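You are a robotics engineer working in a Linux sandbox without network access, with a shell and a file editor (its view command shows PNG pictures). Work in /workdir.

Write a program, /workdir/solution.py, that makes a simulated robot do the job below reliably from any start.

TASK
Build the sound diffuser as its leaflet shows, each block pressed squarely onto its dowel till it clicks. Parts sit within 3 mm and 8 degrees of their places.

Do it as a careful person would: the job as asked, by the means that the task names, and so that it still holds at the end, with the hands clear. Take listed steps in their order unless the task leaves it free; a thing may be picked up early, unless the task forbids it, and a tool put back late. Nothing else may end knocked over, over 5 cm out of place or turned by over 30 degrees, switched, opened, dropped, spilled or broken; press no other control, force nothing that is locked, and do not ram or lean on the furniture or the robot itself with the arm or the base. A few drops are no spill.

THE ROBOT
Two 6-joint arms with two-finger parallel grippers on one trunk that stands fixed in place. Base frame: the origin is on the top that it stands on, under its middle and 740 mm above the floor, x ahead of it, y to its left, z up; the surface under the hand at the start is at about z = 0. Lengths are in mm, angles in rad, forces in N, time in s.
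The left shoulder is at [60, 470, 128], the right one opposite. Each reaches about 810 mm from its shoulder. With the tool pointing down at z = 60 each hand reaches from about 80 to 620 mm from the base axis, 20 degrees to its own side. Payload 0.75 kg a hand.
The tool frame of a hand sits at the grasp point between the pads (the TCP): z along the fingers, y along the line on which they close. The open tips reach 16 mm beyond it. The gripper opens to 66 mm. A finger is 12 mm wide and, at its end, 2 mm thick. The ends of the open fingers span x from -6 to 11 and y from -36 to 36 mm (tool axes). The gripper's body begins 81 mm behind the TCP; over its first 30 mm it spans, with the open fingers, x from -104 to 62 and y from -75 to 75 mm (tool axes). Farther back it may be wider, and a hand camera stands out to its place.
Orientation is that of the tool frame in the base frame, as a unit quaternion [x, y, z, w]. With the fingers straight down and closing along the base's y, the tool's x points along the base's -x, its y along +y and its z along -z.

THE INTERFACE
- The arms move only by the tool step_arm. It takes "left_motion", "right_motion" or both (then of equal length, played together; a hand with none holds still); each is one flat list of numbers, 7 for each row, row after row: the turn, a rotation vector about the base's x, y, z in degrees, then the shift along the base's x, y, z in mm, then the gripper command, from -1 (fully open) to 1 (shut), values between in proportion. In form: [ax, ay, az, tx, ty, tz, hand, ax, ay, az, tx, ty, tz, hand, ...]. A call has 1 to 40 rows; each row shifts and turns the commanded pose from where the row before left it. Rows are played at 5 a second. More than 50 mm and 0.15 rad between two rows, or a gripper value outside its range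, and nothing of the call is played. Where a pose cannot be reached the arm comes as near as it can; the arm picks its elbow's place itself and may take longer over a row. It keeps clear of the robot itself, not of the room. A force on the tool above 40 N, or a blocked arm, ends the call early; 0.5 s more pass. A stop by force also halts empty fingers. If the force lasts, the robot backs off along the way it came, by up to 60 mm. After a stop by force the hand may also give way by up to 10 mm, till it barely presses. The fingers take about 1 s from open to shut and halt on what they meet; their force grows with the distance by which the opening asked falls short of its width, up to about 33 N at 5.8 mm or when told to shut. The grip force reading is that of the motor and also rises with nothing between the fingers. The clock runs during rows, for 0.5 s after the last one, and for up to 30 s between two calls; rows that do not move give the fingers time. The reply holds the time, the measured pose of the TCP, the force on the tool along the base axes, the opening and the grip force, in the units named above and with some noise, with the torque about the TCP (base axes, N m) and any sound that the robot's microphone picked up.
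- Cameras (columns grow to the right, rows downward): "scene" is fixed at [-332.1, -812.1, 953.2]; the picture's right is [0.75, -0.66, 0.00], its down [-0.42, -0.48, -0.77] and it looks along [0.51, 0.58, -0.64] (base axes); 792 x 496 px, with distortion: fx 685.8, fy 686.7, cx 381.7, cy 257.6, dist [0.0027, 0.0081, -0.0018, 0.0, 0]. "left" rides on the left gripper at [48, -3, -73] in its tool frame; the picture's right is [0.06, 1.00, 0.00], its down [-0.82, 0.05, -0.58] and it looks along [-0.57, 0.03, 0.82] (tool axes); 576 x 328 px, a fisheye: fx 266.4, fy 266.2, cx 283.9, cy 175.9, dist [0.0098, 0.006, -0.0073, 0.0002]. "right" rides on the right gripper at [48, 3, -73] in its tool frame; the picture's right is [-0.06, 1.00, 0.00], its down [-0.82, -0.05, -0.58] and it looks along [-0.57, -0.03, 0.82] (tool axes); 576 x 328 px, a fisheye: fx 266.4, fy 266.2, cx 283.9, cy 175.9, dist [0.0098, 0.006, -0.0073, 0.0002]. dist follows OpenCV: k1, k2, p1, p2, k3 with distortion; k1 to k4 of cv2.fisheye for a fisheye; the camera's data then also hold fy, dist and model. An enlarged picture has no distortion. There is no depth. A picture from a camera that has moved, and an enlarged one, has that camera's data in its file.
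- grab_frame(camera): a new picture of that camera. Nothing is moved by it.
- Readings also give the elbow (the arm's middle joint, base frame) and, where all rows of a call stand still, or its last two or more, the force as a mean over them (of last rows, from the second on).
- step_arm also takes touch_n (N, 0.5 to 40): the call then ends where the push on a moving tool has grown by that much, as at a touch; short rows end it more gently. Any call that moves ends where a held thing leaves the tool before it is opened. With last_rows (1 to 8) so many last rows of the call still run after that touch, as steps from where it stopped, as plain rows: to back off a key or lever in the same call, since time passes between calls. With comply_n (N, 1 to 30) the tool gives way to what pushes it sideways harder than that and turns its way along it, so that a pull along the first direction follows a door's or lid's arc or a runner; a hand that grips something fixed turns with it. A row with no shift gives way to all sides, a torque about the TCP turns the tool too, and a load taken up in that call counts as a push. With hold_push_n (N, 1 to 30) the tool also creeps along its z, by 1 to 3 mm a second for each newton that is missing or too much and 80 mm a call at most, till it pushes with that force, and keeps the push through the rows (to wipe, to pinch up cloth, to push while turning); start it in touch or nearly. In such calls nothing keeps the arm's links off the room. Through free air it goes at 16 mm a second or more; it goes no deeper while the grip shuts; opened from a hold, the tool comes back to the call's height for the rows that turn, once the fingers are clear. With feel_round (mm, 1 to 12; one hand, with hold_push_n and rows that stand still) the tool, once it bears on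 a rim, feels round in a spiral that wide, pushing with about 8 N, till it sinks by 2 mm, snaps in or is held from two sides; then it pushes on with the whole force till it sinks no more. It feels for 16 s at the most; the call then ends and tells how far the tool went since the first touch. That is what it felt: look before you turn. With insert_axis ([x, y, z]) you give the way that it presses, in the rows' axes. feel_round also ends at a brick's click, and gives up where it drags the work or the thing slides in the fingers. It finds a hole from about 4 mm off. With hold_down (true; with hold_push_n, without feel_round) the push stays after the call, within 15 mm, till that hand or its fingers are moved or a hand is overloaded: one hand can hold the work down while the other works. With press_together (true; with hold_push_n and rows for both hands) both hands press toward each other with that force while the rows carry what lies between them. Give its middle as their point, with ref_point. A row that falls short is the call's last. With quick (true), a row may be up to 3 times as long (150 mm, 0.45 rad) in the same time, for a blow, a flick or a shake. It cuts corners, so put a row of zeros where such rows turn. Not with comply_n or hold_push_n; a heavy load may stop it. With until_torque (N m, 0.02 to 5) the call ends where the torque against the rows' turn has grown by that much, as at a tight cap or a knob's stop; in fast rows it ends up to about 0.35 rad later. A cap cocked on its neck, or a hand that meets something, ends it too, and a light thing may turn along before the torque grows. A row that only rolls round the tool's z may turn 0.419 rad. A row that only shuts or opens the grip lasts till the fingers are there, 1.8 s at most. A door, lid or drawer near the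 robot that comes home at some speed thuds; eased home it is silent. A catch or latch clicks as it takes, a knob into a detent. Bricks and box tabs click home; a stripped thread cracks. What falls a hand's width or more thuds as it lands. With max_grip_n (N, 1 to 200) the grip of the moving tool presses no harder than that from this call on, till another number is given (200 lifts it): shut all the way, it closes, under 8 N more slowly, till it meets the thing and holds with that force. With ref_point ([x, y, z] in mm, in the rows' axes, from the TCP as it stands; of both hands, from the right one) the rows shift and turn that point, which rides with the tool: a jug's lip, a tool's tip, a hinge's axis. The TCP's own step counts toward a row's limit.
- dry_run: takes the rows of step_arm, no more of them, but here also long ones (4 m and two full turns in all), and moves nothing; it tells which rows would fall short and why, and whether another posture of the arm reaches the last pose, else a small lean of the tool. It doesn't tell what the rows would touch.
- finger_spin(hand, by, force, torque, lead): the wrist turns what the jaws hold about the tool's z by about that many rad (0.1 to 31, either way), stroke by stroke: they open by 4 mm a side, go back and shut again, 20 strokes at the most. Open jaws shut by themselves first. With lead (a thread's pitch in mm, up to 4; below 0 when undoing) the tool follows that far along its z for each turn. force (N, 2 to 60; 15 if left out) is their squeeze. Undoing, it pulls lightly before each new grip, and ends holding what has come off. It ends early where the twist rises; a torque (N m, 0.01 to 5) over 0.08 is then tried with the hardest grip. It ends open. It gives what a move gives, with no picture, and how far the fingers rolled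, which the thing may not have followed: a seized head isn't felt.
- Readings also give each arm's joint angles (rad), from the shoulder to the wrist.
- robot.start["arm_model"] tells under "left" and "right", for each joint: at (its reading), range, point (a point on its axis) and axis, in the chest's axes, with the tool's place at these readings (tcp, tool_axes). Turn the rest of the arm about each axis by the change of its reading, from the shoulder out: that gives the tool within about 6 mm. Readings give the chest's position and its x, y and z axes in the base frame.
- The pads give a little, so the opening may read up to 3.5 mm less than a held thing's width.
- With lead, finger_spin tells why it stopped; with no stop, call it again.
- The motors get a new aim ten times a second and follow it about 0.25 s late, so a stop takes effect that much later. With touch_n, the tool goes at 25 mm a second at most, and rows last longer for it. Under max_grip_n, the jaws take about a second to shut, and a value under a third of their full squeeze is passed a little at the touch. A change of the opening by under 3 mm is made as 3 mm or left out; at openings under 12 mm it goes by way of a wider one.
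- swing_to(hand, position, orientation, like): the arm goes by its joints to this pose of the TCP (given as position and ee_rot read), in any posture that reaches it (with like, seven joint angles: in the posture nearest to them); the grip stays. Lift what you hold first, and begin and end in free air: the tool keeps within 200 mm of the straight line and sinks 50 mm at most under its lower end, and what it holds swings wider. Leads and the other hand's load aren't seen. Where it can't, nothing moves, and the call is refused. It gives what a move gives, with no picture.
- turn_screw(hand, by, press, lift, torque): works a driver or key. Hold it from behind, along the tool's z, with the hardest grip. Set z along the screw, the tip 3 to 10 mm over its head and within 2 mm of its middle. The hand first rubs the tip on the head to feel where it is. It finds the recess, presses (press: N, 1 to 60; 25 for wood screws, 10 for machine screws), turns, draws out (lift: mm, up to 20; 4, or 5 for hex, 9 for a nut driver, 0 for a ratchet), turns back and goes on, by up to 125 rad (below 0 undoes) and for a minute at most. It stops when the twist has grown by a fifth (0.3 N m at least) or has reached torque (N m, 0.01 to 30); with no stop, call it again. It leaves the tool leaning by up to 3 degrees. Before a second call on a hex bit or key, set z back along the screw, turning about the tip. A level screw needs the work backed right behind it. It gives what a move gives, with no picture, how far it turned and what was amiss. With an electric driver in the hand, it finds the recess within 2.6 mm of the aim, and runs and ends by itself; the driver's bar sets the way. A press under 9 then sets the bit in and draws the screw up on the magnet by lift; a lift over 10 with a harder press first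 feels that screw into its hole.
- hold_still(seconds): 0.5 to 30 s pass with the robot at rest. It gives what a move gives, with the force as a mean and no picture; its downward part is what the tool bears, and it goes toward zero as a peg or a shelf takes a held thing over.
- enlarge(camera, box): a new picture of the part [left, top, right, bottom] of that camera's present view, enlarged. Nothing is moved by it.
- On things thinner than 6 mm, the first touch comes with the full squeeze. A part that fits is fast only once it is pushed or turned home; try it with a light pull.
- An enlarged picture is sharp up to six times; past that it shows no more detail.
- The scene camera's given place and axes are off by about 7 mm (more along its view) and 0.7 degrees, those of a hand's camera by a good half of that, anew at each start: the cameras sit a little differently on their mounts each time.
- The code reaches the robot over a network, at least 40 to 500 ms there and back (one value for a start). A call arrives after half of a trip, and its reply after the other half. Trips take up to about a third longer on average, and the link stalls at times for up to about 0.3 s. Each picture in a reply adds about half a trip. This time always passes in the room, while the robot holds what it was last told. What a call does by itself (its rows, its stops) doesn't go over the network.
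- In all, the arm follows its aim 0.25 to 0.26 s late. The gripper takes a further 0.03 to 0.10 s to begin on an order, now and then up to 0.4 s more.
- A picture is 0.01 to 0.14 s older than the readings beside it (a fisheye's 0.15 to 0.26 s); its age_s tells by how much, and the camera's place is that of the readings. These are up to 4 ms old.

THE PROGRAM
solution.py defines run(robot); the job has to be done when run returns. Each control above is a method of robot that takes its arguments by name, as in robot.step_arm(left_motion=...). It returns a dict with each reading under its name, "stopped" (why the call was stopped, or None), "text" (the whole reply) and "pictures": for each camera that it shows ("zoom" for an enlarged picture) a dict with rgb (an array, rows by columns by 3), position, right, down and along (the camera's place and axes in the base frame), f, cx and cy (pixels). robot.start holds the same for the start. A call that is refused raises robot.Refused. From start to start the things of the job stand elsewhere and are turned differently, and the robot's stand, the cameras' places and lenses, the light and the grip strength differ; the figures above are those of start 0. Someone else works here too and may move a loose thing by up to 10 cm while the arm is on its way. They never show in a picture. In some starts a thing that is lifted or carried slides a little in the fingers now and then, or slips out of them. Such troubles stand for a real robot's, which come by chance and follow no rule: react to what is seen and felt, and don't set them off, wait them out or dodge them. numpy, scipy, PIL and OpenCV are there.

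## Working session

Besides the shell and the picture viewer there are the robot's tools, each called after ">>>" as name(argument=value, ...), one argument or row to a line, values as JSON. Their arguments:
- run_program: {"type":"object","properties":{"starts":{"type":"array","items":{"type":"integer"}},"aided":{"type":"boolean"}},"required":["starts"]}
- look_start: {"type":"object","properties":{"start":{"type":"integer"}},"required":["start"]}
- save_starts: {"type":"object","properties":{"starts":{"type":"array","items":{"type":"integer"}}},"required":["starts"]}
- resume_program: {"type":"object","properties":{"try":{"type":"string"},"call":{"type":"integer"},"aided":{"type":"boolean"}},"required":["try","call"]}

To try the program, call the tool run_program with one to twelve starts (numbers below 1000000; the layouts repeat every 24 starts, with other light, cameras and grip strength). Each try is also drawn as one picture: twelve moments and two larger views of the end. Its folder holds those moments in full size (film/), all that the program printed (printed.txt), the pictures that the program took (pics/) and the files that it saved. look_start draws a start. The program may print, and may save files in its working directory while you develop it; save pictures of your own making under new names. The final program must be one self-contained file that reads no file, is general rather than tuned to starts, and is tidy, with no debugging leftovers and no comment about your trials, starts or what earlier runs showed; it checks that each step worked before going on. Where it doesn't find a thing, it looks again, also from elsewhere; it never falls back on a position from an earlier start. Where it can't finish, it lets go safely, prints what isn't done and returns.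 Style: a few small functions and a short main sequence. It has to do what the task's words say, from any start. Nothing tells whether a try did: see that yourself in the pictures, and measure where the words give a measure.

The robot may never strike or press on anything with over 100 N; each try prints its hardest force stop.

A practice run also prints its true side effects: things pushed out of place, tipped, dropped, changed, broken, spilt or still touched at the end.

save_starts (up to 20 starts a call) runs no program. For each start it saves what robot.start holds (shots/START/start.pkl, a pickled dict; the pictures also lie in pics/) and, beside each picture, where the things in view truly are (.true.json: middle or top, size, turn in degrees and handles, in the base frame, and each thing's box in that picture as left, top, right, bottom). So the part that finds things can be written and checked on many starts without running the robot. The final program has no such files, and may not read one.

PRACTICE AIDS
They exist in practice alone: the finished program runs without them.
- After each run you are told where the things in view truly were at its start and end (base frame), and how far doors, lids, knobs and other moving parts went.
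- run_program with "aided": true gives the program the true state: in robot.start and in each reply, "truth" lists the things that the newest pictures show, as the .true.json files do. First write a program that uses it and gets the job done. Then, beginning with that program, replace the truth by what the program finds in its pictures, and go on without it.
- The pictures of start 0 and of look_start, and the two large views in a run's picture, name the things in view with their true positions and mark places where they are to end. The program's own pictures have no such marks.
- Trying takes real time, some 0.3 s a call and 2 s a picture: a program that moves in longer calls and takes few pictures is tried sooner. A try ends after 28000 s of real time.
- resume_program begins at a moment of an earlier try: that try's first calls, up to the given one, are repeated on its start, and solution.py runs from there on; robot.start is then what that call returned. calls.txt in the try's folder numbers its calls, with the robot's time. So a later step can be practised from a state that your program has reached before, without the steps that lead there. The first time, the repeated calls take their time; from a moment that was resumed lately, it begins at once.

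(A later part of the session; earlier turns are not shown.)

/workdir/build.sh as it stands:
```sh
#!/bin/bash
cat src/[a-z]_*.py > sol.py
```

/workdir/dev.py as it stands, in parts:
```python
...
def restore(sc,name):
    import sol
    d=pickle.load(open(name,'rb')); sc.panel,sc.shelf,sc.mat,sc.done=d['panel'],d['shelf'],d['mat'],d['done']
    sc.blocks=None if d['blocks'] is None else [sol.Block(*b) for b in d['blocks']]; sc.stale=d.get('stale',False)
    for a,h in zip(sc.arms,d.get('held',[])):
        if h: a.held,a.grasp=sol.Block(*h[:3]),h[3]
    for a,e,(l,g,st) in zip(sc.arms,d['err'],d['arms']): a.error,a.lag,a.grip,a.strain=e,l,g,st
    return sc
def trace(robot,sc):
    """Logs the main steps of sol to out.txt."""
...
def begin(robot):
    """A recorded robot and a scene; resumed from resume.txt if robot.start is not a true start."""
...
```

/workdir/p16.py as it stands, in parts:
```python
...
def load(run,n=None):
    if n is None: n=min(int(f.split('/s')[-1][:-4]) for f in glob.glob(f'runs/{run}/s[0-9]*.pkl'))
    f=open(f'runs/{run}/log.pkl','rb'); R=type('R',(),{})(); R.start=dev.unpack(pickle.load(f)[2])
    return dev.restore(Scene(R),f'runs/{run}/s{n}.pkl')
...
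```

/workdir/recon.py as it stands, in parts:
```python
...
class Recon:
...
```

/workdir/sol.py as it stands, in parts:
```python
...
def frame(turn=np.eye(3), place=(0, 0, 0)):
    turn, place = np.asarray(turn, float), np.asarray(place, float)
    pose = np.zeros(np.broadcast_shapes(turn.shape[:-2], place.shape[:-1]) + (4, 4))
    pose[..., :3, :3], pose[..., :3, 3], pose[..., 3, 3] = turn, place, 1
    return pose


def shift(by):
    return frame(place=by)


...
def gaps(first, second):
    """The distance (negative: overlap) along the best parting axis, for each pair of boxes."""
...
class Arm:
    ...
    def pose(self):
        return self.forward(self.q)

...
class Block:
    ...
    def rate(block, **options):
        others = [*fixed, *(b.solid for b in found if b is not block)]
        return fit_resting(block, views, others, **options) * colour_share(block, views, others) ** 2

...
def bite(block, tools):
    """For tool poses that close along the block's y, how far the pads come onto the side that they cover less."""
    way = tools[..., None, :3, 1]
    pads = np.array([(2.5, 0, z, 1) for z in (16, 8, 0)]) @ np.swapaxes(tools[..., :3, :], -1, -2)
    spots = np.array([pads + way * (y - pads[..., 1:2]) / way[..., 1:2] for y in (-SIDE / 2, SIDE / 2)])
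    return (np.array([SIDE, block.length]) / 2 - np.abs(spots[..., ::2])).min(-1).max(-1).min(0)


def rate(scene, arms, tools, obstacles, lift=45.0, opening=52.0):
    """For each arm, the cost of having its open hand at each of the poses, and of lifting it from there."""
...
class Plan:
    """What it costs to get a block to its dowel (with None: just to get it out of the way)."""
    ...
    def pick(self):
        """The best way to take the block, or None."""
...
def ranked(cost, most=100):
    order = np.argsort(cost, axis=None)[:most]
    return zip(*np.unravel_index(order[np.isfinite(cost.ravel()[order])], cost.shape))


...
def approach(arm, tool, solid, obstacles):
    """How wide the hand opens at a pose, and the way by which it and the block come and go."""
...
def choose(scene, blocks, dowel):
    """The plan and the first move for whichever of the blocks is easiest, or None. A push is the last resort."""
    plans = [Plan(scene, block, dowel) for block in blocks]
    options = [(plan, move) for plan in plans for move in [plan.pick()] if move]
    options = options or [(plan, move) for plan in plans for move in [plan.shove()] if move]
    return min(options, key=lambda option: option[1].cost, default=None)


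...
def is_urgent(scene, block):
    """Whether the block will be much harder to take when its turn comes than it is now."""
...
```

```bash
cd /workdir; cat recon.py; echo ------; cat /tmp/a.py; echo ------; cat wrapper.py; echo ------; cat dev.py; echo -----; cat ps.sh; echo ----; cat p16.py; echo; cat ed.py
```

```text
"""Rebuilds views and calibration of a run that has no log, from its saved pictures."""
import sys,glob,json,pickle,os; sys.path.insert(0,'/workdir')
import numpy as np,cv2,sol; from sol import *
np.set_printoptions(suppress=True,linewidth=250,precision=1)
class Recon:
    def __init__(s,run):
        n=run.split('start')[1]; R=type('R',(),{})(); R.start=pickle.load(open(f'shots/{n}/start.pkl','rb')); s.sc=Scene(R); s.run=run
        s.files=sorted(glob.glob(f'runs/{run}/pics/*_zoom.png'),key=lambda f:int(os.path.basename(f).split('_')[0]))
        s.calls=[int(l.split()[0]) for l in open(f'runs/{run}/calls.txt') if 'enlarge' in l]
        assert len(s.files)==len(s.calls),(len(s.files),len(s.calls))
    def pic(s,call):
        f=s.files[s.calls.index(call)]; p=json.load(open(f[:-3]+'json')); p['rgb']=cv2.imread(f)[...,::-1]; return p
    def view(s,call,side,opening=66):
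        arm=s.sc.arms[side=='l']; p=s.pic(call); e=arm.error; arm.error=np.zeros(18)
        T=camera_pose(p)@inv(arm.mount); q=arm.solve(T)[0]
        for _ in range(3): q=q+np.linalg.lstsq(arm.jacobian(q),between(arm.nominal(q),T),rcond=None)[0]
        arm.motors,arm.opening,arm.error=q,opening,e
        return View(p,arm)
    def learn(s):
        sc=s.sc; S=[]
        for i,c in enumerate(s.calls[:21]): sight_dowels(sc,s.view(c,'r' if i<11 else 'l'),S)
        for v,_,_ in S: v.update()
        if sum(label_lead(v,sc.panel) for v,_,_ in S)<0: sc.panel=sc.panel@frame(rot(Z*np.pi))
        s.survey(s.calls[21]); return len(S)
    def survey(s,first):
        i=s.calls.index(first); V=[s.view(c,'r' if k<8 else 'l') for k,c in enumerate(s.calls[i:i+16])]
        sol.overview=lambda sc,st:V if st is STATIONS else []
        survey(s.sc); return V
------
import sys; sys.path.insert(0,'/workdir')
from recon import *; import dev,time,p16,draw
r=Recon('027_start73'); sc=dev.restore(r.sc,'runs/027_start73/s1.pkl'); b=sc.blocks[0]; obs=sc.surroundings(but=[b]); arm=sc.arms[0]
H,ex=holds(b); res=[]; Q=b.pose@QUARTERS[:,None]
for twist in (0,-12,-24,-34,-42,-50,12,24,34,42,50):
  for lean in range(-36,37,6):
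    for aside in (-3,0,3):
     for back in (-8,-4,0,4,8,12,16):
      tools=Q@H@frame(rot(X*lean*DEG))@shift((0,aside,-back))
      tools[...,:3,:3]=rot(Z*twist*DEG)@tools[...,:3,:3]
      bt=bite(b,inv(Q)@tools); ok=(bt>=4)&(tools[...,2,2]<-.3)&(tools[...,0,2]>.15); T=tools[ok]; bt=bt[ok]
      if not len(T): continue
      sp=arm.solve(T)[1]; T,bt=T[sp>-.05],bt[sp>-.05]
      if not len(T): continue
      for op in (58,66):
        G=T[:,None]@gripper(op); c=clearance(G,obs,12); j=c>-3
        if j.any():
          own=clearance(G[j],[b.solid]); res+=[(min(x,o),x,o,twist,lean,aside,back,op,k,t) for x,o,k,t in zip(c[j],own,bt[j],T[j])]
res.sort(key=lambda r:-r[0])
for r in res[:14]:
    T=r[-1]; print(np.round(r[:-1],1),T[:3,3],T[:3,1:3].T.round(2).tolist(),round(float(arm.solve(T)[1]),2))
------
import sys; sys.path.insert(0,'/workdir')
import sol,dev,traceback
def run(robot):
    robot,sc=dev.begin(robot); say=dev.trace(robot,sc)
    sol.Scene=lambda r:sc; sol.print=lambda *a:(say('>>>',*a),print(*a))
    if sc.panel is not None: sol.learn_arms=lambda sc:None
    order=sol.order; sol.order=lambda sc:[d for d in order(sc) if d not in sc.done]
    try: sol.run(robot)
    except Exception: say(traceback.format_exc()); print(traceback.format_exc())
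------
"""Dev only: records replies for offline replay."""
import pickle,numpy as np,cv2,time,resource
def pack(r):
    r=dict(r); r['pictures']={k:{**p,'rgb':cv2.imencode('.png',p['rgb'])[1].tobytes()} for k,p in r.get('pictures',{}).items()}; return r
def unpack(r):
    r=dict(r); r['pictures']={k:{**p,'rgb':cv2.imdecode(np.frombuffer(p['rgb'],'u1'),1)} for k,p in r['pictures'].items()}; return r
class Rec:
    def __init__(s,robot):
        s.robot=robot; s.start=robot.start; s.Refused=robot.Refused; s.f=open('log.pkl','wb'); s.n=0; s.put(('start',{},pack(robot.start)))
    def put(s,x): pickle.dump(x,s.f); s.f.flush()
    def __getattr__(s,name):
        def call(**k):
            r=getattr(s.robot,name)(**k); s.n+=1; s.put((name,k,pack(r))); s.last=r; return r
        return call
def read(run):
    out=[]; f=open(f'/workdir/runs/{run}/log.pkl','rb')
    while True:
        try: out.append(pickle.load(f))
        except Exception: return out
class End(BaseException): pass
class Replay:
    Refused=type('Refused',(Exception,),{})
    def __init__(s,run,stop=None): s.L=read(run); s.start=unpack(s.L[0][2]); s.n=0; s.stop=stop or len(s.L)-1
    def __getattr__(s,name):
        def call(**k):
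            if s.n>=s.stop: raise End('end')
            s.n+=1; n,kk,r=s.L[s.n]
            if n!=name: raise End(f'diverged at {s.n}: {name} vs {n}')
            s.last=unpack(r); return s.last
        return call
def views(run):
    """All hand views of a log, with the arms."""
    import sol
    R=Replay(run); sc=sol.Scene(R); V=[]; arms={a.side:a for a in sc.arms}
    for i,(n,k,r) in enumerate(R.L[1:],1):
        if n=='enlarge' and k['camera']=='scene': pass
        elif n=='enlarge': v=sol.View(unpack(r)['pictures']['zoom'],arms.get(k['camera'])); v.call=i; V.append(v)
        elif 'left_position' in r:
            for h,a in arms.items():
                if h+'_motion' in k or n!='step_arm': a.read(r)
    return sc,V
def calibrated(run):
    sc,V=views(run); sc.panel,err=pickle.load(open(f'/workdir/runs/{run}/cal.pkl','rb'))
    for a,e in zip(sc.arms,err): a.error=e
    for v in V:
        if v.arm: v.update()
    return sc,V
SURVEYS=['013_start%d'%s for s in (3,4,10,15,17,18,21,23)]+['008_start1']
def true_blocks(s):
    import geo,sol
    out=[]
    for t in geo.truth(s%24):
        if 'block' in t['name']:
            R=sol.rot(sol.Z*t['yaw']*sol.DEG)
            if t['tilt']>45: R=R@sol.rot(sol.Y*np.pi/2)
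            out.append(sol.Block(t['name'].split()[0],sol.frame(R,t['centre']),True))
    return out
def survey(run):
    sc,V=calibrated(run); n=5 if run[:3]=='008' else 6
    return sc,[[v for v in V if v.arm is a][-n:] for a in sc.arms],V
def dump(sc,name):
    pickle.dump(dict(panel=sc.panel,err=[a.error for a in sc.arms],shelf=sc.shelf,mat=sc.mat,done=list(sc.done),blocks=None if sc.blocks is None else [(b.colour,b.pose,b.sure,b.urgent) for b in sc.blocks],
        arms=[(a.lag,a.grip,a.strain) for a in sc.arms],setbacks=sc.setbacks,stale=sc.stale,held=[(a.held.colour,a.held.pose,a.held.sure,a.grasp) if a.held else None for a in sc.arms]),open(name,'wb'))
def restore(sc,name):
    import sol
    d=pickle.load(open(name,'rb')); sc.panel,sc.shelf,sc.mat,sc.done=d['panel'],d['shelf'],d['mat'],d['done']
    sc.blocks=None if d['blocks'] is None else [sol.Block(*b) for b in d['blocks']]; sc.stale=d.get('stale',False)
    for a,h in zip(sc.arms,d.get('held',[])):
        if h: a.held,a.grasp=sol.Block(*h[:3]),h[3]
    for a,e,(l,g,st) in zip(sc.arms,d['err'],d['arms']): a.error,a.lag,a.grip,a.strain=e,l,g,st
    return sc
def trace(robot,sc):
    """Logs the main steps of sol to out.txt."""
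    import sol,functools; from sol import DEG,norm,between,apply,inv
    np.set_printoptions(suppress=True,linewidth=250,precision=1); f=open('out.txt','w'); t0=time.time()
    def say(*a): print('%d'%robot.n,*a,file=f,flush=True)
    def wrap(name,pre=None,post=None):
        fn=getattr(sol,name)
        def g(*a,**k):
            s=pre(*a,**k) if pre else None
            r=fn(*a,**k)
            if post: post(s,r,*a,**k)
            return r
        setattr(sol,name,g)
    tl=lambda T:'tilt %d/%d'%(round(np.arcsin(T[2,0])/DEG),round(np.arcsin(T[2,1])/DEG))
    st=lambda s:np.r_[s[:3]/DEG,s[3:]]
    def tr(sc,d): dump(sc,'s%d.pkl'%robot.n); say('--- dowel',d,sol.COLOURS[d],'sim %d real %d cpu %d'%(max(a.reply['time'] for a in sc.arms),time.time()-t0,time.process_time()))
    wrap('transfer',tr)
    wrap('take',lambda sc,b,m:say('take',m.arm.side,b.colour,'S' if b.standing else 'L',b.place,tl(m.tool),'open',m.opening,'cost %.1f'%m.cost,'margin %.1f'%m.margin,'grasp',(inv(m.tool)@b.pose)[:3,3]))
    wrap('set_down',lambda sc,m:say('set_down',(m.tool@m.arm.grasp)[:3,3],tl(m.tool)))
    wrap('seat_block',lambda sc,m,d:say('seat',m.tool[:3,3],tl(m.tool)))
    wrap('confirm',lambda sc,b,v:b.pose,lambda p,r,sc,b,v:say(' confirm',st(between(p,b.pose))[2:]))
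    wrap('fit_held',lambda a,v:a.grasp,lambda p,r,a,v:say(' held q%.2f'%r,st(between(p,a.grasp))[[1,3,4,5]],'gap',a.opening))
    wrap('fit_panel',None,lambda p,r,sc,V,pose,reach:say(' panel q%.2f'%r[1],st(between(pose,r[0]))))
    wrap('hole_score',None,lambda p,r,v,F:say(' hole %.2f'%r))
    wrap('advance',lambda *a,**k:robot.n,lambda n,r,arm,goal,way,point,*a,**k:r and say(' stall %.1f'%r,'from call',n,'off',apply(arm.pose,point)-apply(goal,point)))
    wrap('lower_onto_dowel',lambda *a:robot.n,lambda n,r,sc,arm,d,home:say(' lowered',r,'in',robot.n-n,st(between(home,arm.pose@arm.grasp))))
    wrap('press_home',lambda a,p,l,F:(robot.n,a.pose[2,3]),lambda s,r,a,p,l,F:say(' press',F[0],'calls',robot.n-s[0],'clicked',a.clicked,'dz %.1f'%(a.pose[2,3]-s[1])))
    wrap('survey',None,lambda s,r,sc:say('survey',len(sc.blocks),'of',15-len(sc.done),'rss',resource.getrusage(0).ru_maxrss//1024))
    wrap('is_urgent',None,lambda s,r,sc,b:r and say('URGENT',b.colour,b.place))
    wrap('find_blocks',None,lambda s,r,V,f,w,g,l:l and say('THOROUGH',w,[(b.colour,b.place,b.pose[2,:3]) for b in r]))
    wrap('push',lambda sc,b,m:say('PUSH',m.arm.side,b.colour,b.place,tl(m.tool),m.slide,'cost %.1f'%m.cost))
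    wrap('press_again',lambda sc,b,d:say('PRESS AGAIN'))
    wrap('empty_hands',lambda sc:(dump(sc,'e%d.pkl'%robot.n),say('empty_hands'))[0])
    return say
def begin(robot):
    """A recorded robot and a scene; resumed from resume.txt if robot.start is not a true start."""
    import sol
    if robot.start['time']<.5:
        R=Rec(robot); return R,sol.Scene(R)
    run,f=open('/workdir/resume.txt').read().split(); n=int(f.lstrip('se')); L=read(run); now=robot.start
    R=Rec.__new__(Rec); R.robot=robot; R.Refused=robot.Refused; R.f=open('log.pkl','wb'); R.n=n; R.start=unpack(L[0][2])
    for i,(a,k,r) in enumerate(L[:n+1]): R.put((a,k,r if i==0 else {**r,'pictures':{}}))
    sc=restore(sol.Scene(R),f'/workdir/runs/{run}/{f}.pkl'); last=[r for a,k,r in L[:n+1] if 'left_position' in r][-1]
    for a in sc.arms: a.read(last); a.clicked=False
    return R,sc
-----
#!/bin/bash
python3 p16.py 019_start36 019_start24 019_start49 017_start26 017_start27 017_start28 017_start29 019_start54 017_start31 017_start32 017_start33 > /tmp/u0.txt 2>&1 &
python3 p16.py 017_start34 019_start35 019_start37 015_start14 019_start39 019_start43 019_start44 017_start45 019_start46 016_start16 > /tmp/u1.txt 2>&1; wait
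for f in /tmp/u0.txt /tmp/u1.txt; do awk '{n=gsub(/>/,">"); s=""; for(i=4;i<=NF;i++) if($i ~ /\*|~|!|^U/) s=s" "$i; print $1,$2,$3,n,s}' $f; done
----
"""offline planner sim: p16.py run[:call] ..."""
import sys,time,os; sys.path.insert(0,'/workdir')
from sol import *; import dev,pickle,sol,glob
np.set_printoptions(suppress=True,linewidth=250,precision=1)
def load(run,n=None):
    if n is None: n=min(int(f.split('/s')[-1][:-4]) for f in glob.glob(f'runs/{run}/s[0-9]*.pkl'))
    f=open(f'runs/{run}/log.pkl','rb'); R=type('R',(),{})(); R.start=dev.unpack(pickle.load(f)[2])
    return dev.restore(Scene(R),f'runs/{run}/s{n}.pkl')
def tilt(T): return int(round(np.arcsin(T[2,0])/DEG))
out=[]
def go(sc,arm,q):
    route(sc,arm,q); arm.motors=q-arm.error[:6]
def take_(sc,b,m):
    a=m.arm; a.opening=m.opening; go(sc,a,a.solve(shift(m.hover)@m.tool)[0]); G=inv(m.tool)@b.pose
    side=G[:3,np.abs(G[1,:3]).argmax()]; side=side*np.sign(side[1]); ax=np.cross(side,Y); G=frame(rot(ax/(norm(ax)+1e-12)*np.arcsin(norm(ax))))@G; G[1,3]=0
    a.held,a.grasp,a.opening=b,G,43.2; b.urgent=False; sc.blocks.remove(b); lean=round(np.arcsin(norm(ax))/DEG)
    out.append('%s%s%s%d%s'%(a.side[0].upper(),b.colour[0] if b.colour!=cur else '','s' if b.standing else 'l',tilt(m.tool),'~%d(%.0f)'%(lean,m.cost) if lean else ''))
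def down_(sc,m):
    a=m.arm; go(sc,a,a.solve(shift(m.hover)@m.tool)[0]); b=a.held; b.pose=m.tool@a.grasp; sc.blocks.append(b); a.held=None; a.opening=m.opening; out[-1]+='>%d'%tilt(m.tool)+'!'*int(np.abs(b.pose[2,:3]).max()<.999)
def seat_(sc,m,d):
    a=m.arm; go(sc,a,a.solve(shift(headroom(sc,d)*Z)@m.tool)[0]); sc.done.append(d); a.held=None; a.opening=56; a.motors=a.solve(shift(45*Z)@m.tool)[0]-a.error[:6]
    out[-1]+='>%d'%tilt(m.tool)
def push_(sc,b,m):
    a=m.arm; a.opening=0; go(sc,a,a.solve(shift(m.hover)@m.tool)[0]); by=m.slide*min(1,90/norm(m.slide)); u=by/norm(by)
    ax=max([s*h for h in b.pose[:3,:3].T for s in (1,-1)],key=lambda h:h@u); spot=b.place-ax*norm(b.solid[:3,:3].T@ax)
    b.pose=shift(by)@frame(rot(Z*np.cross(ax,u)[2]),spot)@shift(-spot)@b.pose; a.motors=a.solve(shift(m.hover+by)@m.tool)[0]-a.error[:6]; a.opening=66; b.urgent=is_urgent(sc,b)
    out.append('!PUSH%s%s%d(%d,%d)'%(a.side[0],b.colour[0],tilt(m.tool),*m.slide[:2]))
def hole_(sc,b):
    b.sure=True
    if (b.pose[2,2]<0 if b.standing else rng.random()<.5): b.pose=b.pose@frame(rot(X*np.pi))
def sim(sc,seed=1,first=None):
    global rng,cur
    sol.push=push_; sol.take,sol.set_down,sol.seat_block,sol.find_hole=take_,down_,seat_,hole_
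    rng=np.random.default_rng(seed); out.clear()
    for b in sc.blocks: b.urgent=is_urgent(sc,b); out.extend(["U"+b.colour[0]]*int(b.urgent))
    for d in [d for d in order(sc) if d not in sc.done][:first]:
        cur=COLOURS[d]; out.append('|%s%d'%(cur[0],d)); sc.failures=[]
        try:
            for it in range(14):
                if d not in sc.done: transfer(sc,d)
            if d not in sc.done: raise Trouble('loop')
        except Trouble as t: out.append('**%s**'%t); sc.done.append(d); [setattr(a,'held',None) for a in sc.arms]
    return ' '.join(out)
if __name__=='__main__':
  for run in sys.argv[1:]:
    sc=load(*run.split(':')); t0=time.time(); s=sim(sc); print(run,len(sc.blocks),'%.0fs'%(time.time()-t0),s,flush=True)

def sub(path,*pairs):
    s=open('/workdir/src/'+path).read()
    for a,b in pairs:
        assert s.count(a)==1,(path,s.count(a),a)
        s=s.replace(a,b)
    open('/workdir/src/'+path,'w').write(s)
def cut(path,start,end,new):
    s=open('/workdir/src/'+path).read(); a=s.index(start); b=s.index(end,a+1) if end else len(s)
    open('/workdir/src/'+path,'w').write(s[:a]+new+s[b:])
```

```bash
cd /workdir; cat > /tmp/b.py <<'E'
import sys; sys.path.insert(0,'/workdir')
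from recon import *; import dev,time,sol
r=Recon('027_start73'); sc=dev.restore(r.sc,'runs/027_start73/s1.pkl'); b=sc.blocks[0]
print([(x.colour,x.place,x.pose[2,:3]) for x in sc.blocks], sc.done)
L0=list(sol.LEANS); T0=list(sol.TWISTS)
for name,L,T in (('base',L0,T0),('tw',L0,T0+[-29,29]),('aside',L0+[(0,3,0),(0,-3,0)],T0),('both',L0+[(0,3,0),(0,-3,0)],T0+[-29,29]),('both2',L0+[(0,3,0),(0,-3,0),(0,3,-4),(0,-3,-4)],T0+[-29,29])):
    sol.LEANS,sol.TWISTS=L,T; t=time.time()
    m=Plan(sc,b,None).pick()
    print(name,m and (m.arm.side,m.tool[:3,3],m.tool[:3,2].round(2).tolist(),m.opening,round(m.cost,1),round(m.margin,1),m.hover),'%.1fs'%(time.time()-t))
E
python3 /tmp/b.py; cat src/e_blocks.py
```

```text
[('black', array([ 529.5, -290.9,   27.9]), array([-1. ,  0.3, -0. ]))] [0, 1, 3, 4, 5, 6, 7, 8, 9, 10, 11, 12, 13, 14]
base None 1.4s
tw None 1.6s
aside None 1.7s
both None 1.8s
both2 None 2.0s

# ---------------------------------------------------------------- blocks

# In logarithms of the pixel values: (red - green, green - blue), their widths, and the range of lightness.
TINTS = {"white": ((0.08, 0.12), (0.22, 0.25), (0, 9)), "yellow": ((0.3, 1.05), (0.3, 0.55), (-9, 9)),
         "teal": ((-0.68, 0.05), (0.38, 0.25), (-9, 9)), "red": ((0.95, 0.05), (0.42, 0.22), (-9, 9)),
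         "black": ((0.08, 0.05), (0.22, 0.2), (-9, -0.13)), "wood": ((0.38, 0.3), (0.25, 0.22), (-9, 9))}
# How well a block has to fit the pictures to be beyond doubt. A shadow can pass for a black one.
PROOF = {"white": 0.2, "yellow": 0.2, "teal": 0.2, "red": 0.2, "black": 0.33}


@dataclass(eq=False)
class Block:
    colour: str
    pose: np.ndarray            # at its middle, with z along its length and away from its hole
    sure: bool = False          # whether a picture has shown which end has the hole
    urgent: bool = False        # whether the growing diffuser is going to hem it in

    @property
    def length(self):
        return LENGTH[self.colour]

    @property
    def shape(self):
        return frame(np.diag([SIDE, SIDE, self.length]) / 2)

    @property
    def solid(self):
        return self.pose @ self.shape

    @property
    def place(self):
        return self.pose[:3, 3]

    @property
    def standing(self):
        return abs(self.pose[2, 2]) > 0.7

    def end(self, sign):
        """The frame of the face at the hole's end (-1) or at the other (1)."""
        return self.pose @ shift(Z * sign * self.length / 2)


def span(reach, step):
    return np.arange(-reach, reach + step / 2, step)


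def fit_resting(block, views, others, reach=4.0, tilt=0):
    """Moves the block onto its edges in the pictures; with `tilt`, it may lean by so many degrees."""
    def sight(pose):
        return [(view, *outline(view, pose @ block.shape, others)) for view in views]

    if tilt:
        search = steps_over(x=span(reach, 2), y=span(reach, 2), z=span(6, 2), rx=span(tilt, 4) * DEG,
                            ry=span(tilt, 4) * DEG, rz=span(4, 4) * DEG)
        block.pose, _ = fit_edges(sight, block.pose, np.eye(3), search, [0.2, 0.2, 0.2, 20, 20, 20], reach + 14)
    search = steps_over(x=span(reach, 1), y=span(reach, 1), z=span(2, 2) * (len(views) > 1), rz=span(6, 2) * DEG)
    spread = [0.1, 0.1, 0.2, 20, 20, 5] if tilt else [0.004, 0.004, 0.2, 20, 20, 0.6]
    block.pose, quality = fit_edges(sight, block.pose, np.eye(3), search, spread, reach + 4)
    return quality


def fit_held(arm, view):
    """Measures how the block sits in the fingers, and tells how well that fits the picture."""
    def fit(step):
        pose, quality = fit_edges(lambda pose: [(view, *outline(view, pose @ arm.held.shape, step=1.5))],
                                  view.tool @ nudge(np.eye(4), step) @ flat, view.tool[:3, :3], search, spread, 12)
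        return inv(view.tool) @ pose, quality

    view.hand = view.hand[2 * len(FINGER):]         # the camera looks between the fingers
    side = arm.grasp[:3, np.abs(arm.grasp[1, :3]).argmax()]
    flat = frame(rot(np.cross(side * np.sign(side[1]), Y))) @ arm.grasp
    flat[1, 3] = 0
    search = steps_over(x=span(6, 1), y=span(2.25, 0.75), z=span(8, 1), ry=span(8, 1) * DEG)
    spread = [0.06, 0.1, 0.01, 9, 2, 9]
    fits = [fit(np.zeros(6))]
    for steps in steps_over(rx=span(24, 6) * DEG), steps_over(x=span(9, 9), z=span(11, 11), ry=span(39, 13) * DEG):
        if max(quality for _, quality in fits) < 0.7:
            fits += [fit(step) for step in steps]
    arm.grasp, quality = max(fits, key=lambda f: f[1] - norm(between(flat, f[0]) * np.repeat([0.2, 0.004], 3)))
    return quality


def likeness(image, colour):
    """For each pixel, how well it goes with a colour, from 0 to 1."""
    red, green, blue = np.moveaxis(image, -1, 0)
    (a, b), (width_a, width_b), (low, high) = TINTS[colour]
    tint = np.exp(-0.5 * (((red - green - a) / width_a) ** 2 + ((green - blue - b) / width_b) ** 2) ** 2)
    light = (red + green + blue) / 3
    return tint * np.clip(np.minimum(light - low, high - light) / 0.3 + 0.5, 0, 1)


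def level_maps(views, points, colours):
    """What the views agree on in a level plane: the run of edges, and each colour's likeness."""
    total, count = 0, 0.5
    for view in views:
        free, image = view.sample(view.free, view.pixels(points)), view.colours(points)
        vivid = cv2.transform(image, 1.6 * np.eye(3) - 0.2)
        gx, gy = (cv2.Sobel(vivid, -1, *order, scale=0.25) for order in ((1, 0), (0, 1)))
        xx, yy, xy = (cv2.transform(a * b, np.full((1, 3), 1 / 3)) for a, b in ((gx, gx), (gy, gy), (gx, gy)))
        size = xx + yy + 0.12 * np.sqrt(xx + yy) + 1e-6
        layers = [(xx - yy) / size, 2 * xy / size, *(likeness(image, colour) for colour in colours)]
        total, count = total + np.array(layers) * free, count + free
    return total / count


def rectangles(points, maps, size, count):
    """The best (score, place, yaw) of a rectangle with edges round it and its colour within."""
    step = points[0, 1, 0] - points[0, 0, 0]
    reach = step * (int(np.hypot(*size) / 2 / step) + 2)
    around = plane((-reach, -reach), (reach + 1, reach + 1), 0, step)
    best, best_yaw = np.zeros(points.shape[:2]), np.zeros(points.shape[:2])
    for yaw in np.arange(0, np.pi / (1 + (size[0] == size[1])) - 0.01, min(9 / max(size), 0.14)):
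        u, v = np.moveaxis(np.abs(around @ rot(Z * yaw))[..., :2] - np.array(size) / 2, -1, 0)
        sides = np.exp(-(u / step) ** 2 / 2) * (v < -3) - np.exp(-(v / step) ** 2 / 2) * (u < -3)
        within = (u < -3) & (v < -3)
        edges = cv2.filter2D(np.float32(np.cos(2 * yaw)) * maps[0] + np.float32(np.sin(2 * yaw)) * maps[1], -1,
                             sides / np.abs(sides).sum())
        score = edges * cv2.filter2D(maps[2], -1, within / within.sum()) ** 2
        best_yaw[score > best] = yaw
        best = np.maximum(best, score)
    peaks = np.argwhere((best == maximum_filter(best, 7)) & (best > 0.02))
    return sorted(((best[i, j], points[i, j], best_yaw[i, j]) for i, j in peaks), key=lambda p: -p[0])[:count]


def colour_share(block, views, others):
    points = apply(block.solid, np.concatenate([CORNERS * 0.8, CORNERS * 0.4, np.eye(3) * 0.8, np.eye(3) * -0.8]))
    values = np.concatenate([likeness(view.colours(points), block.colour)[view.sees(points, others)] for view in views])
    return values.sum() / (len(values) + 2)


def block_guesses(views, colours, grounds, least):
    """Blocks that may stand or lie on grounds of the given heights, the likeliest first."""
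    guesses = []
    for ground, height in itertools.product(grounds, {SIDE, *(LENGTH[colour] for colour in colours)}):
        points = plane((0, -680), (600, 680), ground + height - 1, 2.0)
        these = [colour for colour in sorted(set(colours)) if height in (SIDE, LENGTH[colour])]
        maps = level_maps(views, points, these)
        for i, colour in enumerate(these):
            size = (LENGTH[colour] if height == SIDE else SIDE, SIDE)
            for score, place, yaw in rectangles(points, maps[[0, 1, 2 + i]], size, 8):
                turn = rot(Z * yaw) @ rot(Y * np.pi / 2 * (height == SIDE))
                guesses.append((score, Block(colour, frame(turn, (*place[:2], ground + height / 2)))))
    return [block for score, block in sorted(guesses, key=lambda guess: -guess[0]) if score > least]


def collides(block, boxes):
    return len(boxes) and gaps(block.solid[None], np.array(boxes)).min() < -8


def find_blocks(views, fixed, wanted, guesses, lenient):
    """The guesses that the pictures bear out; `wanted` lists the blocks' colours, `fixed` holds other boxes."""
    def rate(block, **options):
        others = [*fixed, *(b.solid for b in found if b is not block)]
        return fit_resting(block, views, others, **options) * colour_share(block, views, others) ** 2

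    def settle(block):
        merit, block.pose = max((rate(block), block.pose), (rate(block, tilt=16) / 1.15, block.pose), key=first)
        return merit, block

    def possible(block):
        lacking = wanted.count(block.colour) > sum(b.colour == block.colour for b in found)
        return lacking and not collides(block, [*fixed, *(b.solid for b in found)])

    found, doubtful, first = [], [], itemgetter(0)
    while guesses := [block for block in guesses if possible(block)]:
        rivals = [b for b in guesses if b.colour == guesses[0].colour and collides(b, [guesses[0].solid])][:3]
        merit, block = max(((rate(b) * (1 + 0.1 * b.standing), b) for b in rivals), key=first)
        guesses = [b for b in guesses if b not in rivals]
        if merit > 0.1:
            (found if merit > PROOF[block.colour] else doubtful).append(block)
    for block in found:
        settle(block)
    for merit, block in sorted(map(settle, filter(possible, doubtful)), key=first, reverse=True):
        if possible(block) and (lenient or merit > PROOF[block.colour]):
            found.append(block)
    return found


def hole_score(view, face):
    """How much more a hole's disc stands out in the middle of the face than the face's own shading."""
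    def ring(radius):
        circles = [view.colours(apply(face, near + CIRCLE * r)).mean(-1) for r in (radius - 0.7, radius, radius + 0.7)]
        return gaussian_filter1d(np.mean(circles, 0), 1.0, mode="wrap")

    near = plane((-2, -2), (2.1, 2.1), 0.0, 0.5).reshape(-1, 1, 3)
    inner, middle, outer = ring(3.0), ring(6.6), ring(10.2)
    return (np.abs(inner - middle) - np.abs(middle - outer)).mean(1).max()
```

```bash
cd /workdir; cat > /tmp/b.py <<'E'
import sys; sys.path.insert(0,'/workdir')
from recon import *; import dev,time,sol
r=Recon('027_start73'); sc=dev.restore(r.sc,'runs/027_start73/s1.pkl'); block=b=sc.blocks[0]
P=Plan(sc,b,None); onward=(P.holding+P.extra)[:,None]
print('shelf',sc.shelf[:3,3],'mat',sc.mat[:3,3], b.pose.round(2))
for twist,(lean,aside,back) in itertools.product([-24,-29,-34,24,29,34],[(0,0,0),(0,3,0),(0,-3,0),(0,3,-4),(0,-3,-4)]):
    tools = block.pose @ QUARTERS[:, None] @ P.holds @ frame(rot(X * lean * DEG)) @ shift((0, aside, -back))
    tools[..., :3, :3] = rot(Z * twist * DEG) @ tools[..., :3, :3]
    c0=P.rate(tools, opening=52 + abs(twist) / 3); cost=c0+onward
    bt=bite(block, inv(block.pose @ QUARTERS[:, None]) @ tools)
    for a,k,g in ranked(c0,5):
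        pivot = shift(tools[k, g, :3, 3]); swung = pivot @ frame(rot(Z * twist * DEG), 5 * Z) @ inv(pivot) @ block.solid
        m=approach(sc.arms[a], tools[k, g], block.solid, P.obstacles)
        print(twist,aside,back,a,'c0 %.1f cost %.1f bite %.1f swung %.1f'%(c0[a,k,g],cost[a,k,g],bt[k,g],gaps(swung[None], P.obstacles).min()),tools[k,g,:3,3],tools[k,g,:3,2].round(2).tolist(),m and round(m.margin,1))
E
python3 /tmp/b.py; python3 /tmp/a.py
```

```text
shelf [544.    4.7  85. ] mat [368.7 -76.8   4.5] [[  -0.3   -1.     0.1  529.5]
 [  -0.     0.1    1.  -290.9]
 [  -1.     0.3   -0.    27.9]
 [   0.     0.     0.     1. ]]
-29 3 -4 0 c0 1.3 cost 2.0 bite 13.0 swung -9.2 [ 523.  -330.3   30.5] [0.37, 0.78, -0.51] None
-34 0 0 0 c0 1.1 cost 1.9 bite 14.2 swung -16.8 [ 526.1 -334.    31.7] [0.44, 0.74, -0.51] None
-34 3 0 0 c0 1.1 cost 1.8 bite 12.3 swung -16.2 [ 523.2 -333.7   32.6] [0.44, 0.74, -0.51] None
-34 -3 0 0 c0 1.5 cost 2.3 bite 15.4 swung -17.5 [ 529.  -334.3   30.9] [0.44, 0.74, -0.51] None
-34 3 -4 0 c0 1.0 cost 1.8 bite 13.0 swung -14.2 [ 523.  -330.3   30.5] [0.44, 0.74, -0.51] None
[ -0.4   2.   -0.4 -34.    0.    3.    4.   66.    8.8] [ 523.4 -337.1   34.6] [[-0.74, 0.62, 0.27], [0.44, 0.74, -0.51]] 0.44
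[ -0.4   0.1  -0.4 -34.    0.    3.    8.   66.    5.4] [ 523.7 -340.6   36.6] [[-0.74, 0.62, 0.27], [0.44, 0.74, -0.51]] 0.45
[ -0.4   1.9  -0.4 -34.    0.    3.   -8.   66.   11. ] [ 522.8 -326.8   28.5] [[-0.74, 0.62, 0.27], [0.44, 0.74, -0.51]] 0.4
[ -0.4   3.9  -0.4 -34.    0.    3.   -4.   66.   13. ] [ 523.  -330.3   30.5] [[-0.74, 0.62, 0.27], [0.44, 0.74, -0.51]] 0.42
[ -0.4   3.9  -0.4 -34.    0.    3.    0.   66.   12.3] [ 523.2 -333.7   32.6] [[-0.74, 0.62, 0.27], [0.44, 0.74, -0.51]] 0.43
[ -0.4  -0.4   3.6 -24.    0.    3.   -4.   66.   13. ] [ 523.  -330.3   30.5] [[-0.83, 0.48, 0.27], [0.3, 0.81, -0.51]] 0.57
[ -0.4  -0.4  -0.4 -24.    0.    3.   -4.   58.   13. ] [ 523.  -330.3   30.5] [[-0.83, 0.48, 0.27], [0.3, 0.81, -0.51]] 0.57
[ -0.7  -0.7   1.  -24.    6.    3.   -8.   66.   12.9] [ 523.6 -326.7   28.1] [[-0.8, 0.56, 0.22], [0.38, 0.75, -0.53]] 0.51
[ -0.8   0.1  -0.8 -42.   -6.    3.   -8.   66.   10.3] [ 522.  -327.1   28.9] [[-0.7, 0.64, 0.32], [0.46, 0.75, -0.48]] 0.32
[ -0.9  -0.9   1.3 -34.   -6.    3.   12.   66.    4.8] [ 525.1 -344.4   38.4] [[-0.78, 0.54, 0.32], [0.36, 0.8, -0.48]] 0.55
[ -0.9  -0.9   2.2 -24.    0.    3.   -8.   66.   14.1] [ 522.8 -326.8   28.5] [[-0.83, 0.48, 0.27], [0.3, 0.81, -0.51]] 0.57
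[ -1.   -1.    1.8 -34.   -6.    3.    8.   66.    8. ] [ 524.5 -340.9   36.5] [[-0.78, 0.54, 0.32], [0.36, 0.8, -0.48]] 0.54
[ -1.1  -1.1   2.2 -34.   -6.    3.    4.   66.   11.2] [ 523.9 -337.4   34.6] [[-0.78, 0.54, 0.32], [0.36, 0.8, -0.48]] 0.53
[ -1.2  -1.2  -0.9 -34.   -6.    3.    0.   58.   14.4] [ 523.3 -334.    32.7] [[-0.78, 0.54, 0.32], [0.36, 0.8, -0.48]] 0.52
```

```bash
cd /workdir; cat solution.py | head -30; cat > /tmp/c.py <<'E'
import sys; sys.path.insert(0,'/workdir')
from sol import *; import p16,time
sc=p16.load('025_start41',136)
print('shelf',sc.shelf[:3,3],'mat',sc.mat[:3,3],'panel',sc.panel[:3,3])
for b in sc.blocks:
    t=time.time(); u=is_urgent(sc,b)
    if u or b.colour=='black':
        c=choose(sc,[b],None); m=c and c[1]
        print(b.colour,b.place,b.pose[:3,2].round(2).tolist(),u,m and (m.arm.side,m.tool[:3,3],m.tool[:3,2].round(2).tolist(),m.opening,round(m.cost,1),round(m.margin,1),m.slide),'%.1fs'%(time.time()-t))
E
python3 /tmp/c.py; head -30 runs/025_start41/out.txt
```

```text
import sys; sys.path.insert(0,'/workdir')
import sol,dev,traceback,copy,numpy as np
def run(robot):
    robot,sc=dev.begin(robot); say=dev.trace(robot,sc)
    try:
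        sol.learn_arms(sc); sol.survey(sc); dev.dump(sc,'s%d.pkl'%robot.n)
        b=min((b for b in sc.blocks if b.colour=='black'),key=lambda b:b.place[1]); b.sure=True
        if b.pose[1,2]>0: b.pose=b.pose@sol.frame(sol.rot(sol.X*np.pi))
        say('shelf',sc.shelf[:3,3],sc.shelf[1,0],'mat',sc.mat[:3,3],'block',b.place,b.pose[:3,2])
        for o in [o for o in sc.blocks if o is not b and sol.norm(o.place-b.place)<115]:
            plan,m=sol.choose(sc,[o],None); sol.take(sc,o,m); sol.put_down(sc,plan,m.arm)
        dev.dump(sc,'s%d.pkl'%robot.n)
        m=sol.Plan(sc,b,2).pick(); say('tool',m.tool[:3,3],m.tool[:3,:3].T.round(2).tolist())
        creep=m.arm.creep
        def c(pose,point): creep(pose,point); sol.look(m.arm,sol.apply(b.pose,sol.CORNERS*70))
        m.arm.creep=c
        sol.take(sc,b,m)
    except Exception: say(traceback.format_exc())
shelf [540.   -4.7  85. ] mat [363.3 -83.2   4.5] panel [382.9 -81.9  40.7]
black [480.2 101.9  31.5] [-0.78, 0.63, -0.0] False ('left', array([505.4,  81.3,  42.8]), [0.4, -0.31, -0.87], np.float64(50.0), np.float64(4.1), np.float64(2.3), (0, 0, 0)) 1.2s
black [501.  326.   32.5] [-0.82, 0.57, -0.0] False ('left', array([467.7, 348.8,  37.2]), [0.22, -0.15, -0.97], np.float64(66.0), np.float64(0.1), np.float64(10.9), (0, 0, 0)) 0.2s
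black [ 527.1 -149.3   28.9] [-0.14, 0.99, 0.02] True ('right', array([ 487.9, -196.5,   48.3]), [0.71, 0.0, -0.71], 0, np.float64(9.6), 10.0, array([24.8,  3.4, -0. ])) 15.1s
80 URGENT black [509.9 -79.5  31.8]
80 --- dowel 5 white sim 182 real 22 cpu 22
80 PUSH right black [509.9 -79.5  31.8] tilt -45/0 [ -3.7 -69.9   0. ] cost 8.5
84  confirm [-0.1  2.  -0.6 -0.8]
102 empty_hands
136  panel q0.59 [-0.2  0.7 -0.1  0.2 -0.1 -0.4]
136  panel q0.60 [-0.1  0.4 -0.1  2.9 -1.8 -0.6]
136  panel q0.30 [-0.1  0.1 -0.3  2.9  2.1  0.3]
136 survey 15 of 15 rss 289
136 --- dowel 5 white sim 298 real 238 cpu 72
138  hole 0.00
138 take left white S [263.6 137.9  23.7] tilt 0/0 open 66.0 cost 0.3 grasp [ 0.  0. 15.]
140  confirm [ 0.5 -0.2 -0.1 -0.3]
150  held q0.71 [ 1.6 -1.2  0.2  0.5] gap 43.2
150 seat [384.   10.2  56.5] tilt -1/0
152  held q0.72 [-1.1  0.2 -0.1 -0. ] gap 43.2
153  panel q0.80 [-0.2 -0.   0.2 -0.4 -0.1 -1.1]
168  stall 1.5 from call 162 off [-0.6  0.2  1.5]
168  lowered True in 15 [-0.1 -0.5 -0.1 -0.7  0.2  1.5]
170  press 14 calls 2 clicked True dz -1.2
172 empty_hands
173 empty_hands
173 empty_hands
175 >>> Not done: the red block in row 1, place 1 is not on its dowel.
175 >>> Not done: the yellow block in row 1, place 2 is not on its dowel.
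175 >>> Not done: the black block in row 1, place 3 is not on its dowel.
175 >>> Not done: the white block in row 1, place 4 is not on its dowel.
175 >>> Not done: the teal block in row 1, place 5 is not on its dowel.
175 >>> Not done: the black block in row 2, place 2 is not on its dowel.
175 >>> Not done: the teal block in row 2, place 3 is not on its dowel.
```

```bash
cd /workdir; ./build.sh; echo "025_start41 s136" > resume.txt; cat > solution.py <<'E'
import sys; sys.path.insert(0,'/workdir')
import sol,dev,traceback
def run(robot):
    robot,sc=dev.begin(robot); say=dev.trace(robot,sc)
    sol.Scene=lambda r:sc; sol.print=lambda *a:say('>>>',*a)
    sol.learn_arms=lambda sc:None
    for b in sc.blocks: b.urgent=sol.is_urgent(sc,b)
    order=sol.order; sol.order=lambda sc:order(sc)[:1]
    try: sol.run(robot)
    except Exception: say(traceback.format_exc()); print(traceback.format_exc())
E
```

```text
(no output)
```

>>> resume_program(
  try="025_start41",
  call=136,
)

```text
start 41: the program ran to its end; ended at 577 s after 163 calls; force stops 0; side effects: none; picture: runs/030_start41/film.png
truly, at the start (base frame, mm): diffuser panel middle [375.0, -80.0, 25.0], turned -90.0 degrees; red diffuser block middle [496.0, 196.0, 31.0], turned 8.0 degrees; yellow diffuser block middle [447.0, -444.0, 34.0], turned 178.0 degrees; black diffuser block middle [499.0, 328.0, 31.0], turned 51.0 degrees; white diffuser block middle [263.0, 139.0, 24.0], turned 1.0 degrees; teal diffuser block middle [442.0, -280.0, 31.0], turned 42.0 degrees; white diffuser block middle [404.0, 217.0, 24.0], turned -140.0 degrees; black diffuser block middle [510.0, -77.0, 31.0], turned -12.0 degrees; teal diffuser block middle [305.0, 330.0, 31.0], turned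 116.0 degrees; red diffuser block middle [484.0, -377.0, 31.0], turned -65.0 degrees; yellow diffuser block middle [318.0, -418.0, 34.0], turned -136.0 degrees; teal diffuser block middle [330.0, -490.0, 31.0], turned -46.0 degrees; white diffuser block middle [281.0, 231.0, 24.0], turned 144.0 degrees; yellow diffuser block middle [344.0, -262.0, 34.0], turned 176.0 degrees; black diffuser block middle [479.0, 104.0, 31.0], turned 75.0 degrees; red diffuser block middle [385.0, 99.0, 31.0], turned -13.0 degrees
truly, at the end (base frame, mm): diffuser panel middle [375.0, -80.0, 25.0], turned -90.0 degrees; red diffuser block middle [496.0, 196.0, 31.0], turned 8.0 degrees; yellow diffuser block middle [447.0, -444.0, 34.0], turned 178.0 degrees; black diffuser block middle [499.0, 328.0, 31.0], turned 51.0 degrees; white diffuser block middle [263.0, 139.0, 24.0], turned 1.0 degrees; teal diffuser block middle [442.0, -280.0, 31.0], turned 36.0 degrees; white diffuser block middle [383.0, 12.0, 42.0], turned -90.0 degrees; black diffuser block middle [541.0, -147.0, 27.0], turned 0.0 degrees; teal diffuser block middle [305.0, 330.0, 31.0], turned 117.0 degrees; red diffuser block middle [484.0, -377.0, 31.0], turned -68.0 degrees; yellow diffuser block middle [318.0, -418.0, 34.0], turned -136.0 degrees; teal diffuser block middle [330.0, -490.0, 31.0], turned -46.0 degrees; white diffuser block middle [281.0, 231.0, 24.0], turned 144.0 degrees; yellow diffuser block middle [344.0, -262.0, 34.0], turned 176.0 degrees; black diffuser block middle [479.0, 104.0, 31.0], turned 74.0 degrees; red diffuser block middle [385.0, 99.0, 31.0], turned -14.0 degrees
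```

```bash
cd /workdir; cut -c1-170 runs/030_start41/out.txt | grep -v "Not done" | head -60; ls runs/030_start41/pics | head -50 | tr '\n' ' '
```

```text
136 URGENT black [ 527.1 -149.3   28.9]
136 --- dowel 5 white sim 298 real 14 cpu 14
136 PUSH right black [ 527.1 -149.3   28.9] tilt -45/0 [24.8  3.4 -0. ] cost 9.6
140  confirm [-0.3 -0.3 -0.   0. ]
155 empty_hands
189  panel q0.60 [-0.2  0.8 -0.  -0.1  0.1 -0.2]
189  panel q0.59 [-0.1  0.4 -0.1  2.8 -1.8 -0.3]
189  panel q0.27 [-0.  -0.1 -0.1 -1.1  2.2  0.4]
189 survey 15 of 15 rss 251
189 --- dowel 5 white sim 399 real 151 cpu 48
191  hole 0.00
191 take left white S [405.1 215.3  24.5] tilt 0/0 open 66.0 cost 0.3 margin 8.9 grasp [ 0. -0. 10.]
193  confirm [ 0.3 -0.4 -0.  -0.2]
203  held q0.73 [-0.6 -0.6  0.9  0.1] gap 43.2
203 seat [382.   10.   50.5] tilt 0/0
205  held q0.81 [ 0.6 -0.3 -0.1 -0.1] gap 43.2
206  panel q0.73 [-0.1 -0.   0.1  0.1  0.1 -0.6]
214  stall 3.3 from call 208 off [-1.2  0.3  3.3]
223  stall 2.7 from call 217 off [-0.3 -0.9  2.7]
231  stall 4.4 from call 226 off [-1.2  1.1  4.4]
244  stall 4.5 from call 237 off [-2.9  1.   4.5]
253  stall 3.6 from call 250 off [-0.3  0.5  3.6]
261  stall 4.2 from call 256 off [-0.7  0.9  4.2]
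271  stall 2.5 from call 264 off [0.5 1.1 2.5]
272  lowered False in 66 [-0.2  0.3 -0.1  0.1 -2.  20.8]
274  held q0.78 [-0.1  0.1 -0.3 -0.5] gap 43.2
275  panel q0.73 [-0.2 -0.1 -0.   0.  -0.4 -0.4]
291  stall 1.4 from call 285 off [0.9 0.  1.4]
291  lowered True in 16 [-0.2  0.3  0.2  1.   0.1  1.4]
294  press 14 calls 3 clicked True dz -1.7
296 empty_hands
297 empty_hands
297 empty_hands
299 >>> 1 of 15 blocks have clicked home.
166_zoom.json 166_zoom.png 171_zoom.json 171_zoom.png 190_zoom.json 190_zoom.png 193_zoom.json 193_zoom.png 195_zoom.json 195_zoom.png 197_zoom.json 197_zoom.png 199_zoom.json 199_zoom.png 201_zoom.json 201_zoom.png 203_zoom.json 203_zoom.png 205_zoom.json 205_zoom.png 209_zoom.json 209_zoom.png 211_zoom.json 211_zoom.png 213_zoom.json 213_zoom.png 215_zoom.json 215_zoom.png 217_zoom.json 217_zoom.png 219_zoom.json 219_zoom.png 222_zoom.json 222_zoom.png 224_zoom.json 224_zoom.png 227_zoom.json 227_zoom.png 229_zoom.json 229_zoom.png 239_zoom.json 239_zoom.png 241_zoom.json 241_zoom.png 242_zoom.json 242_zoom.png 314_zoom.json 314_zoom.png 315_zoom.json 315_zoom.png 
```

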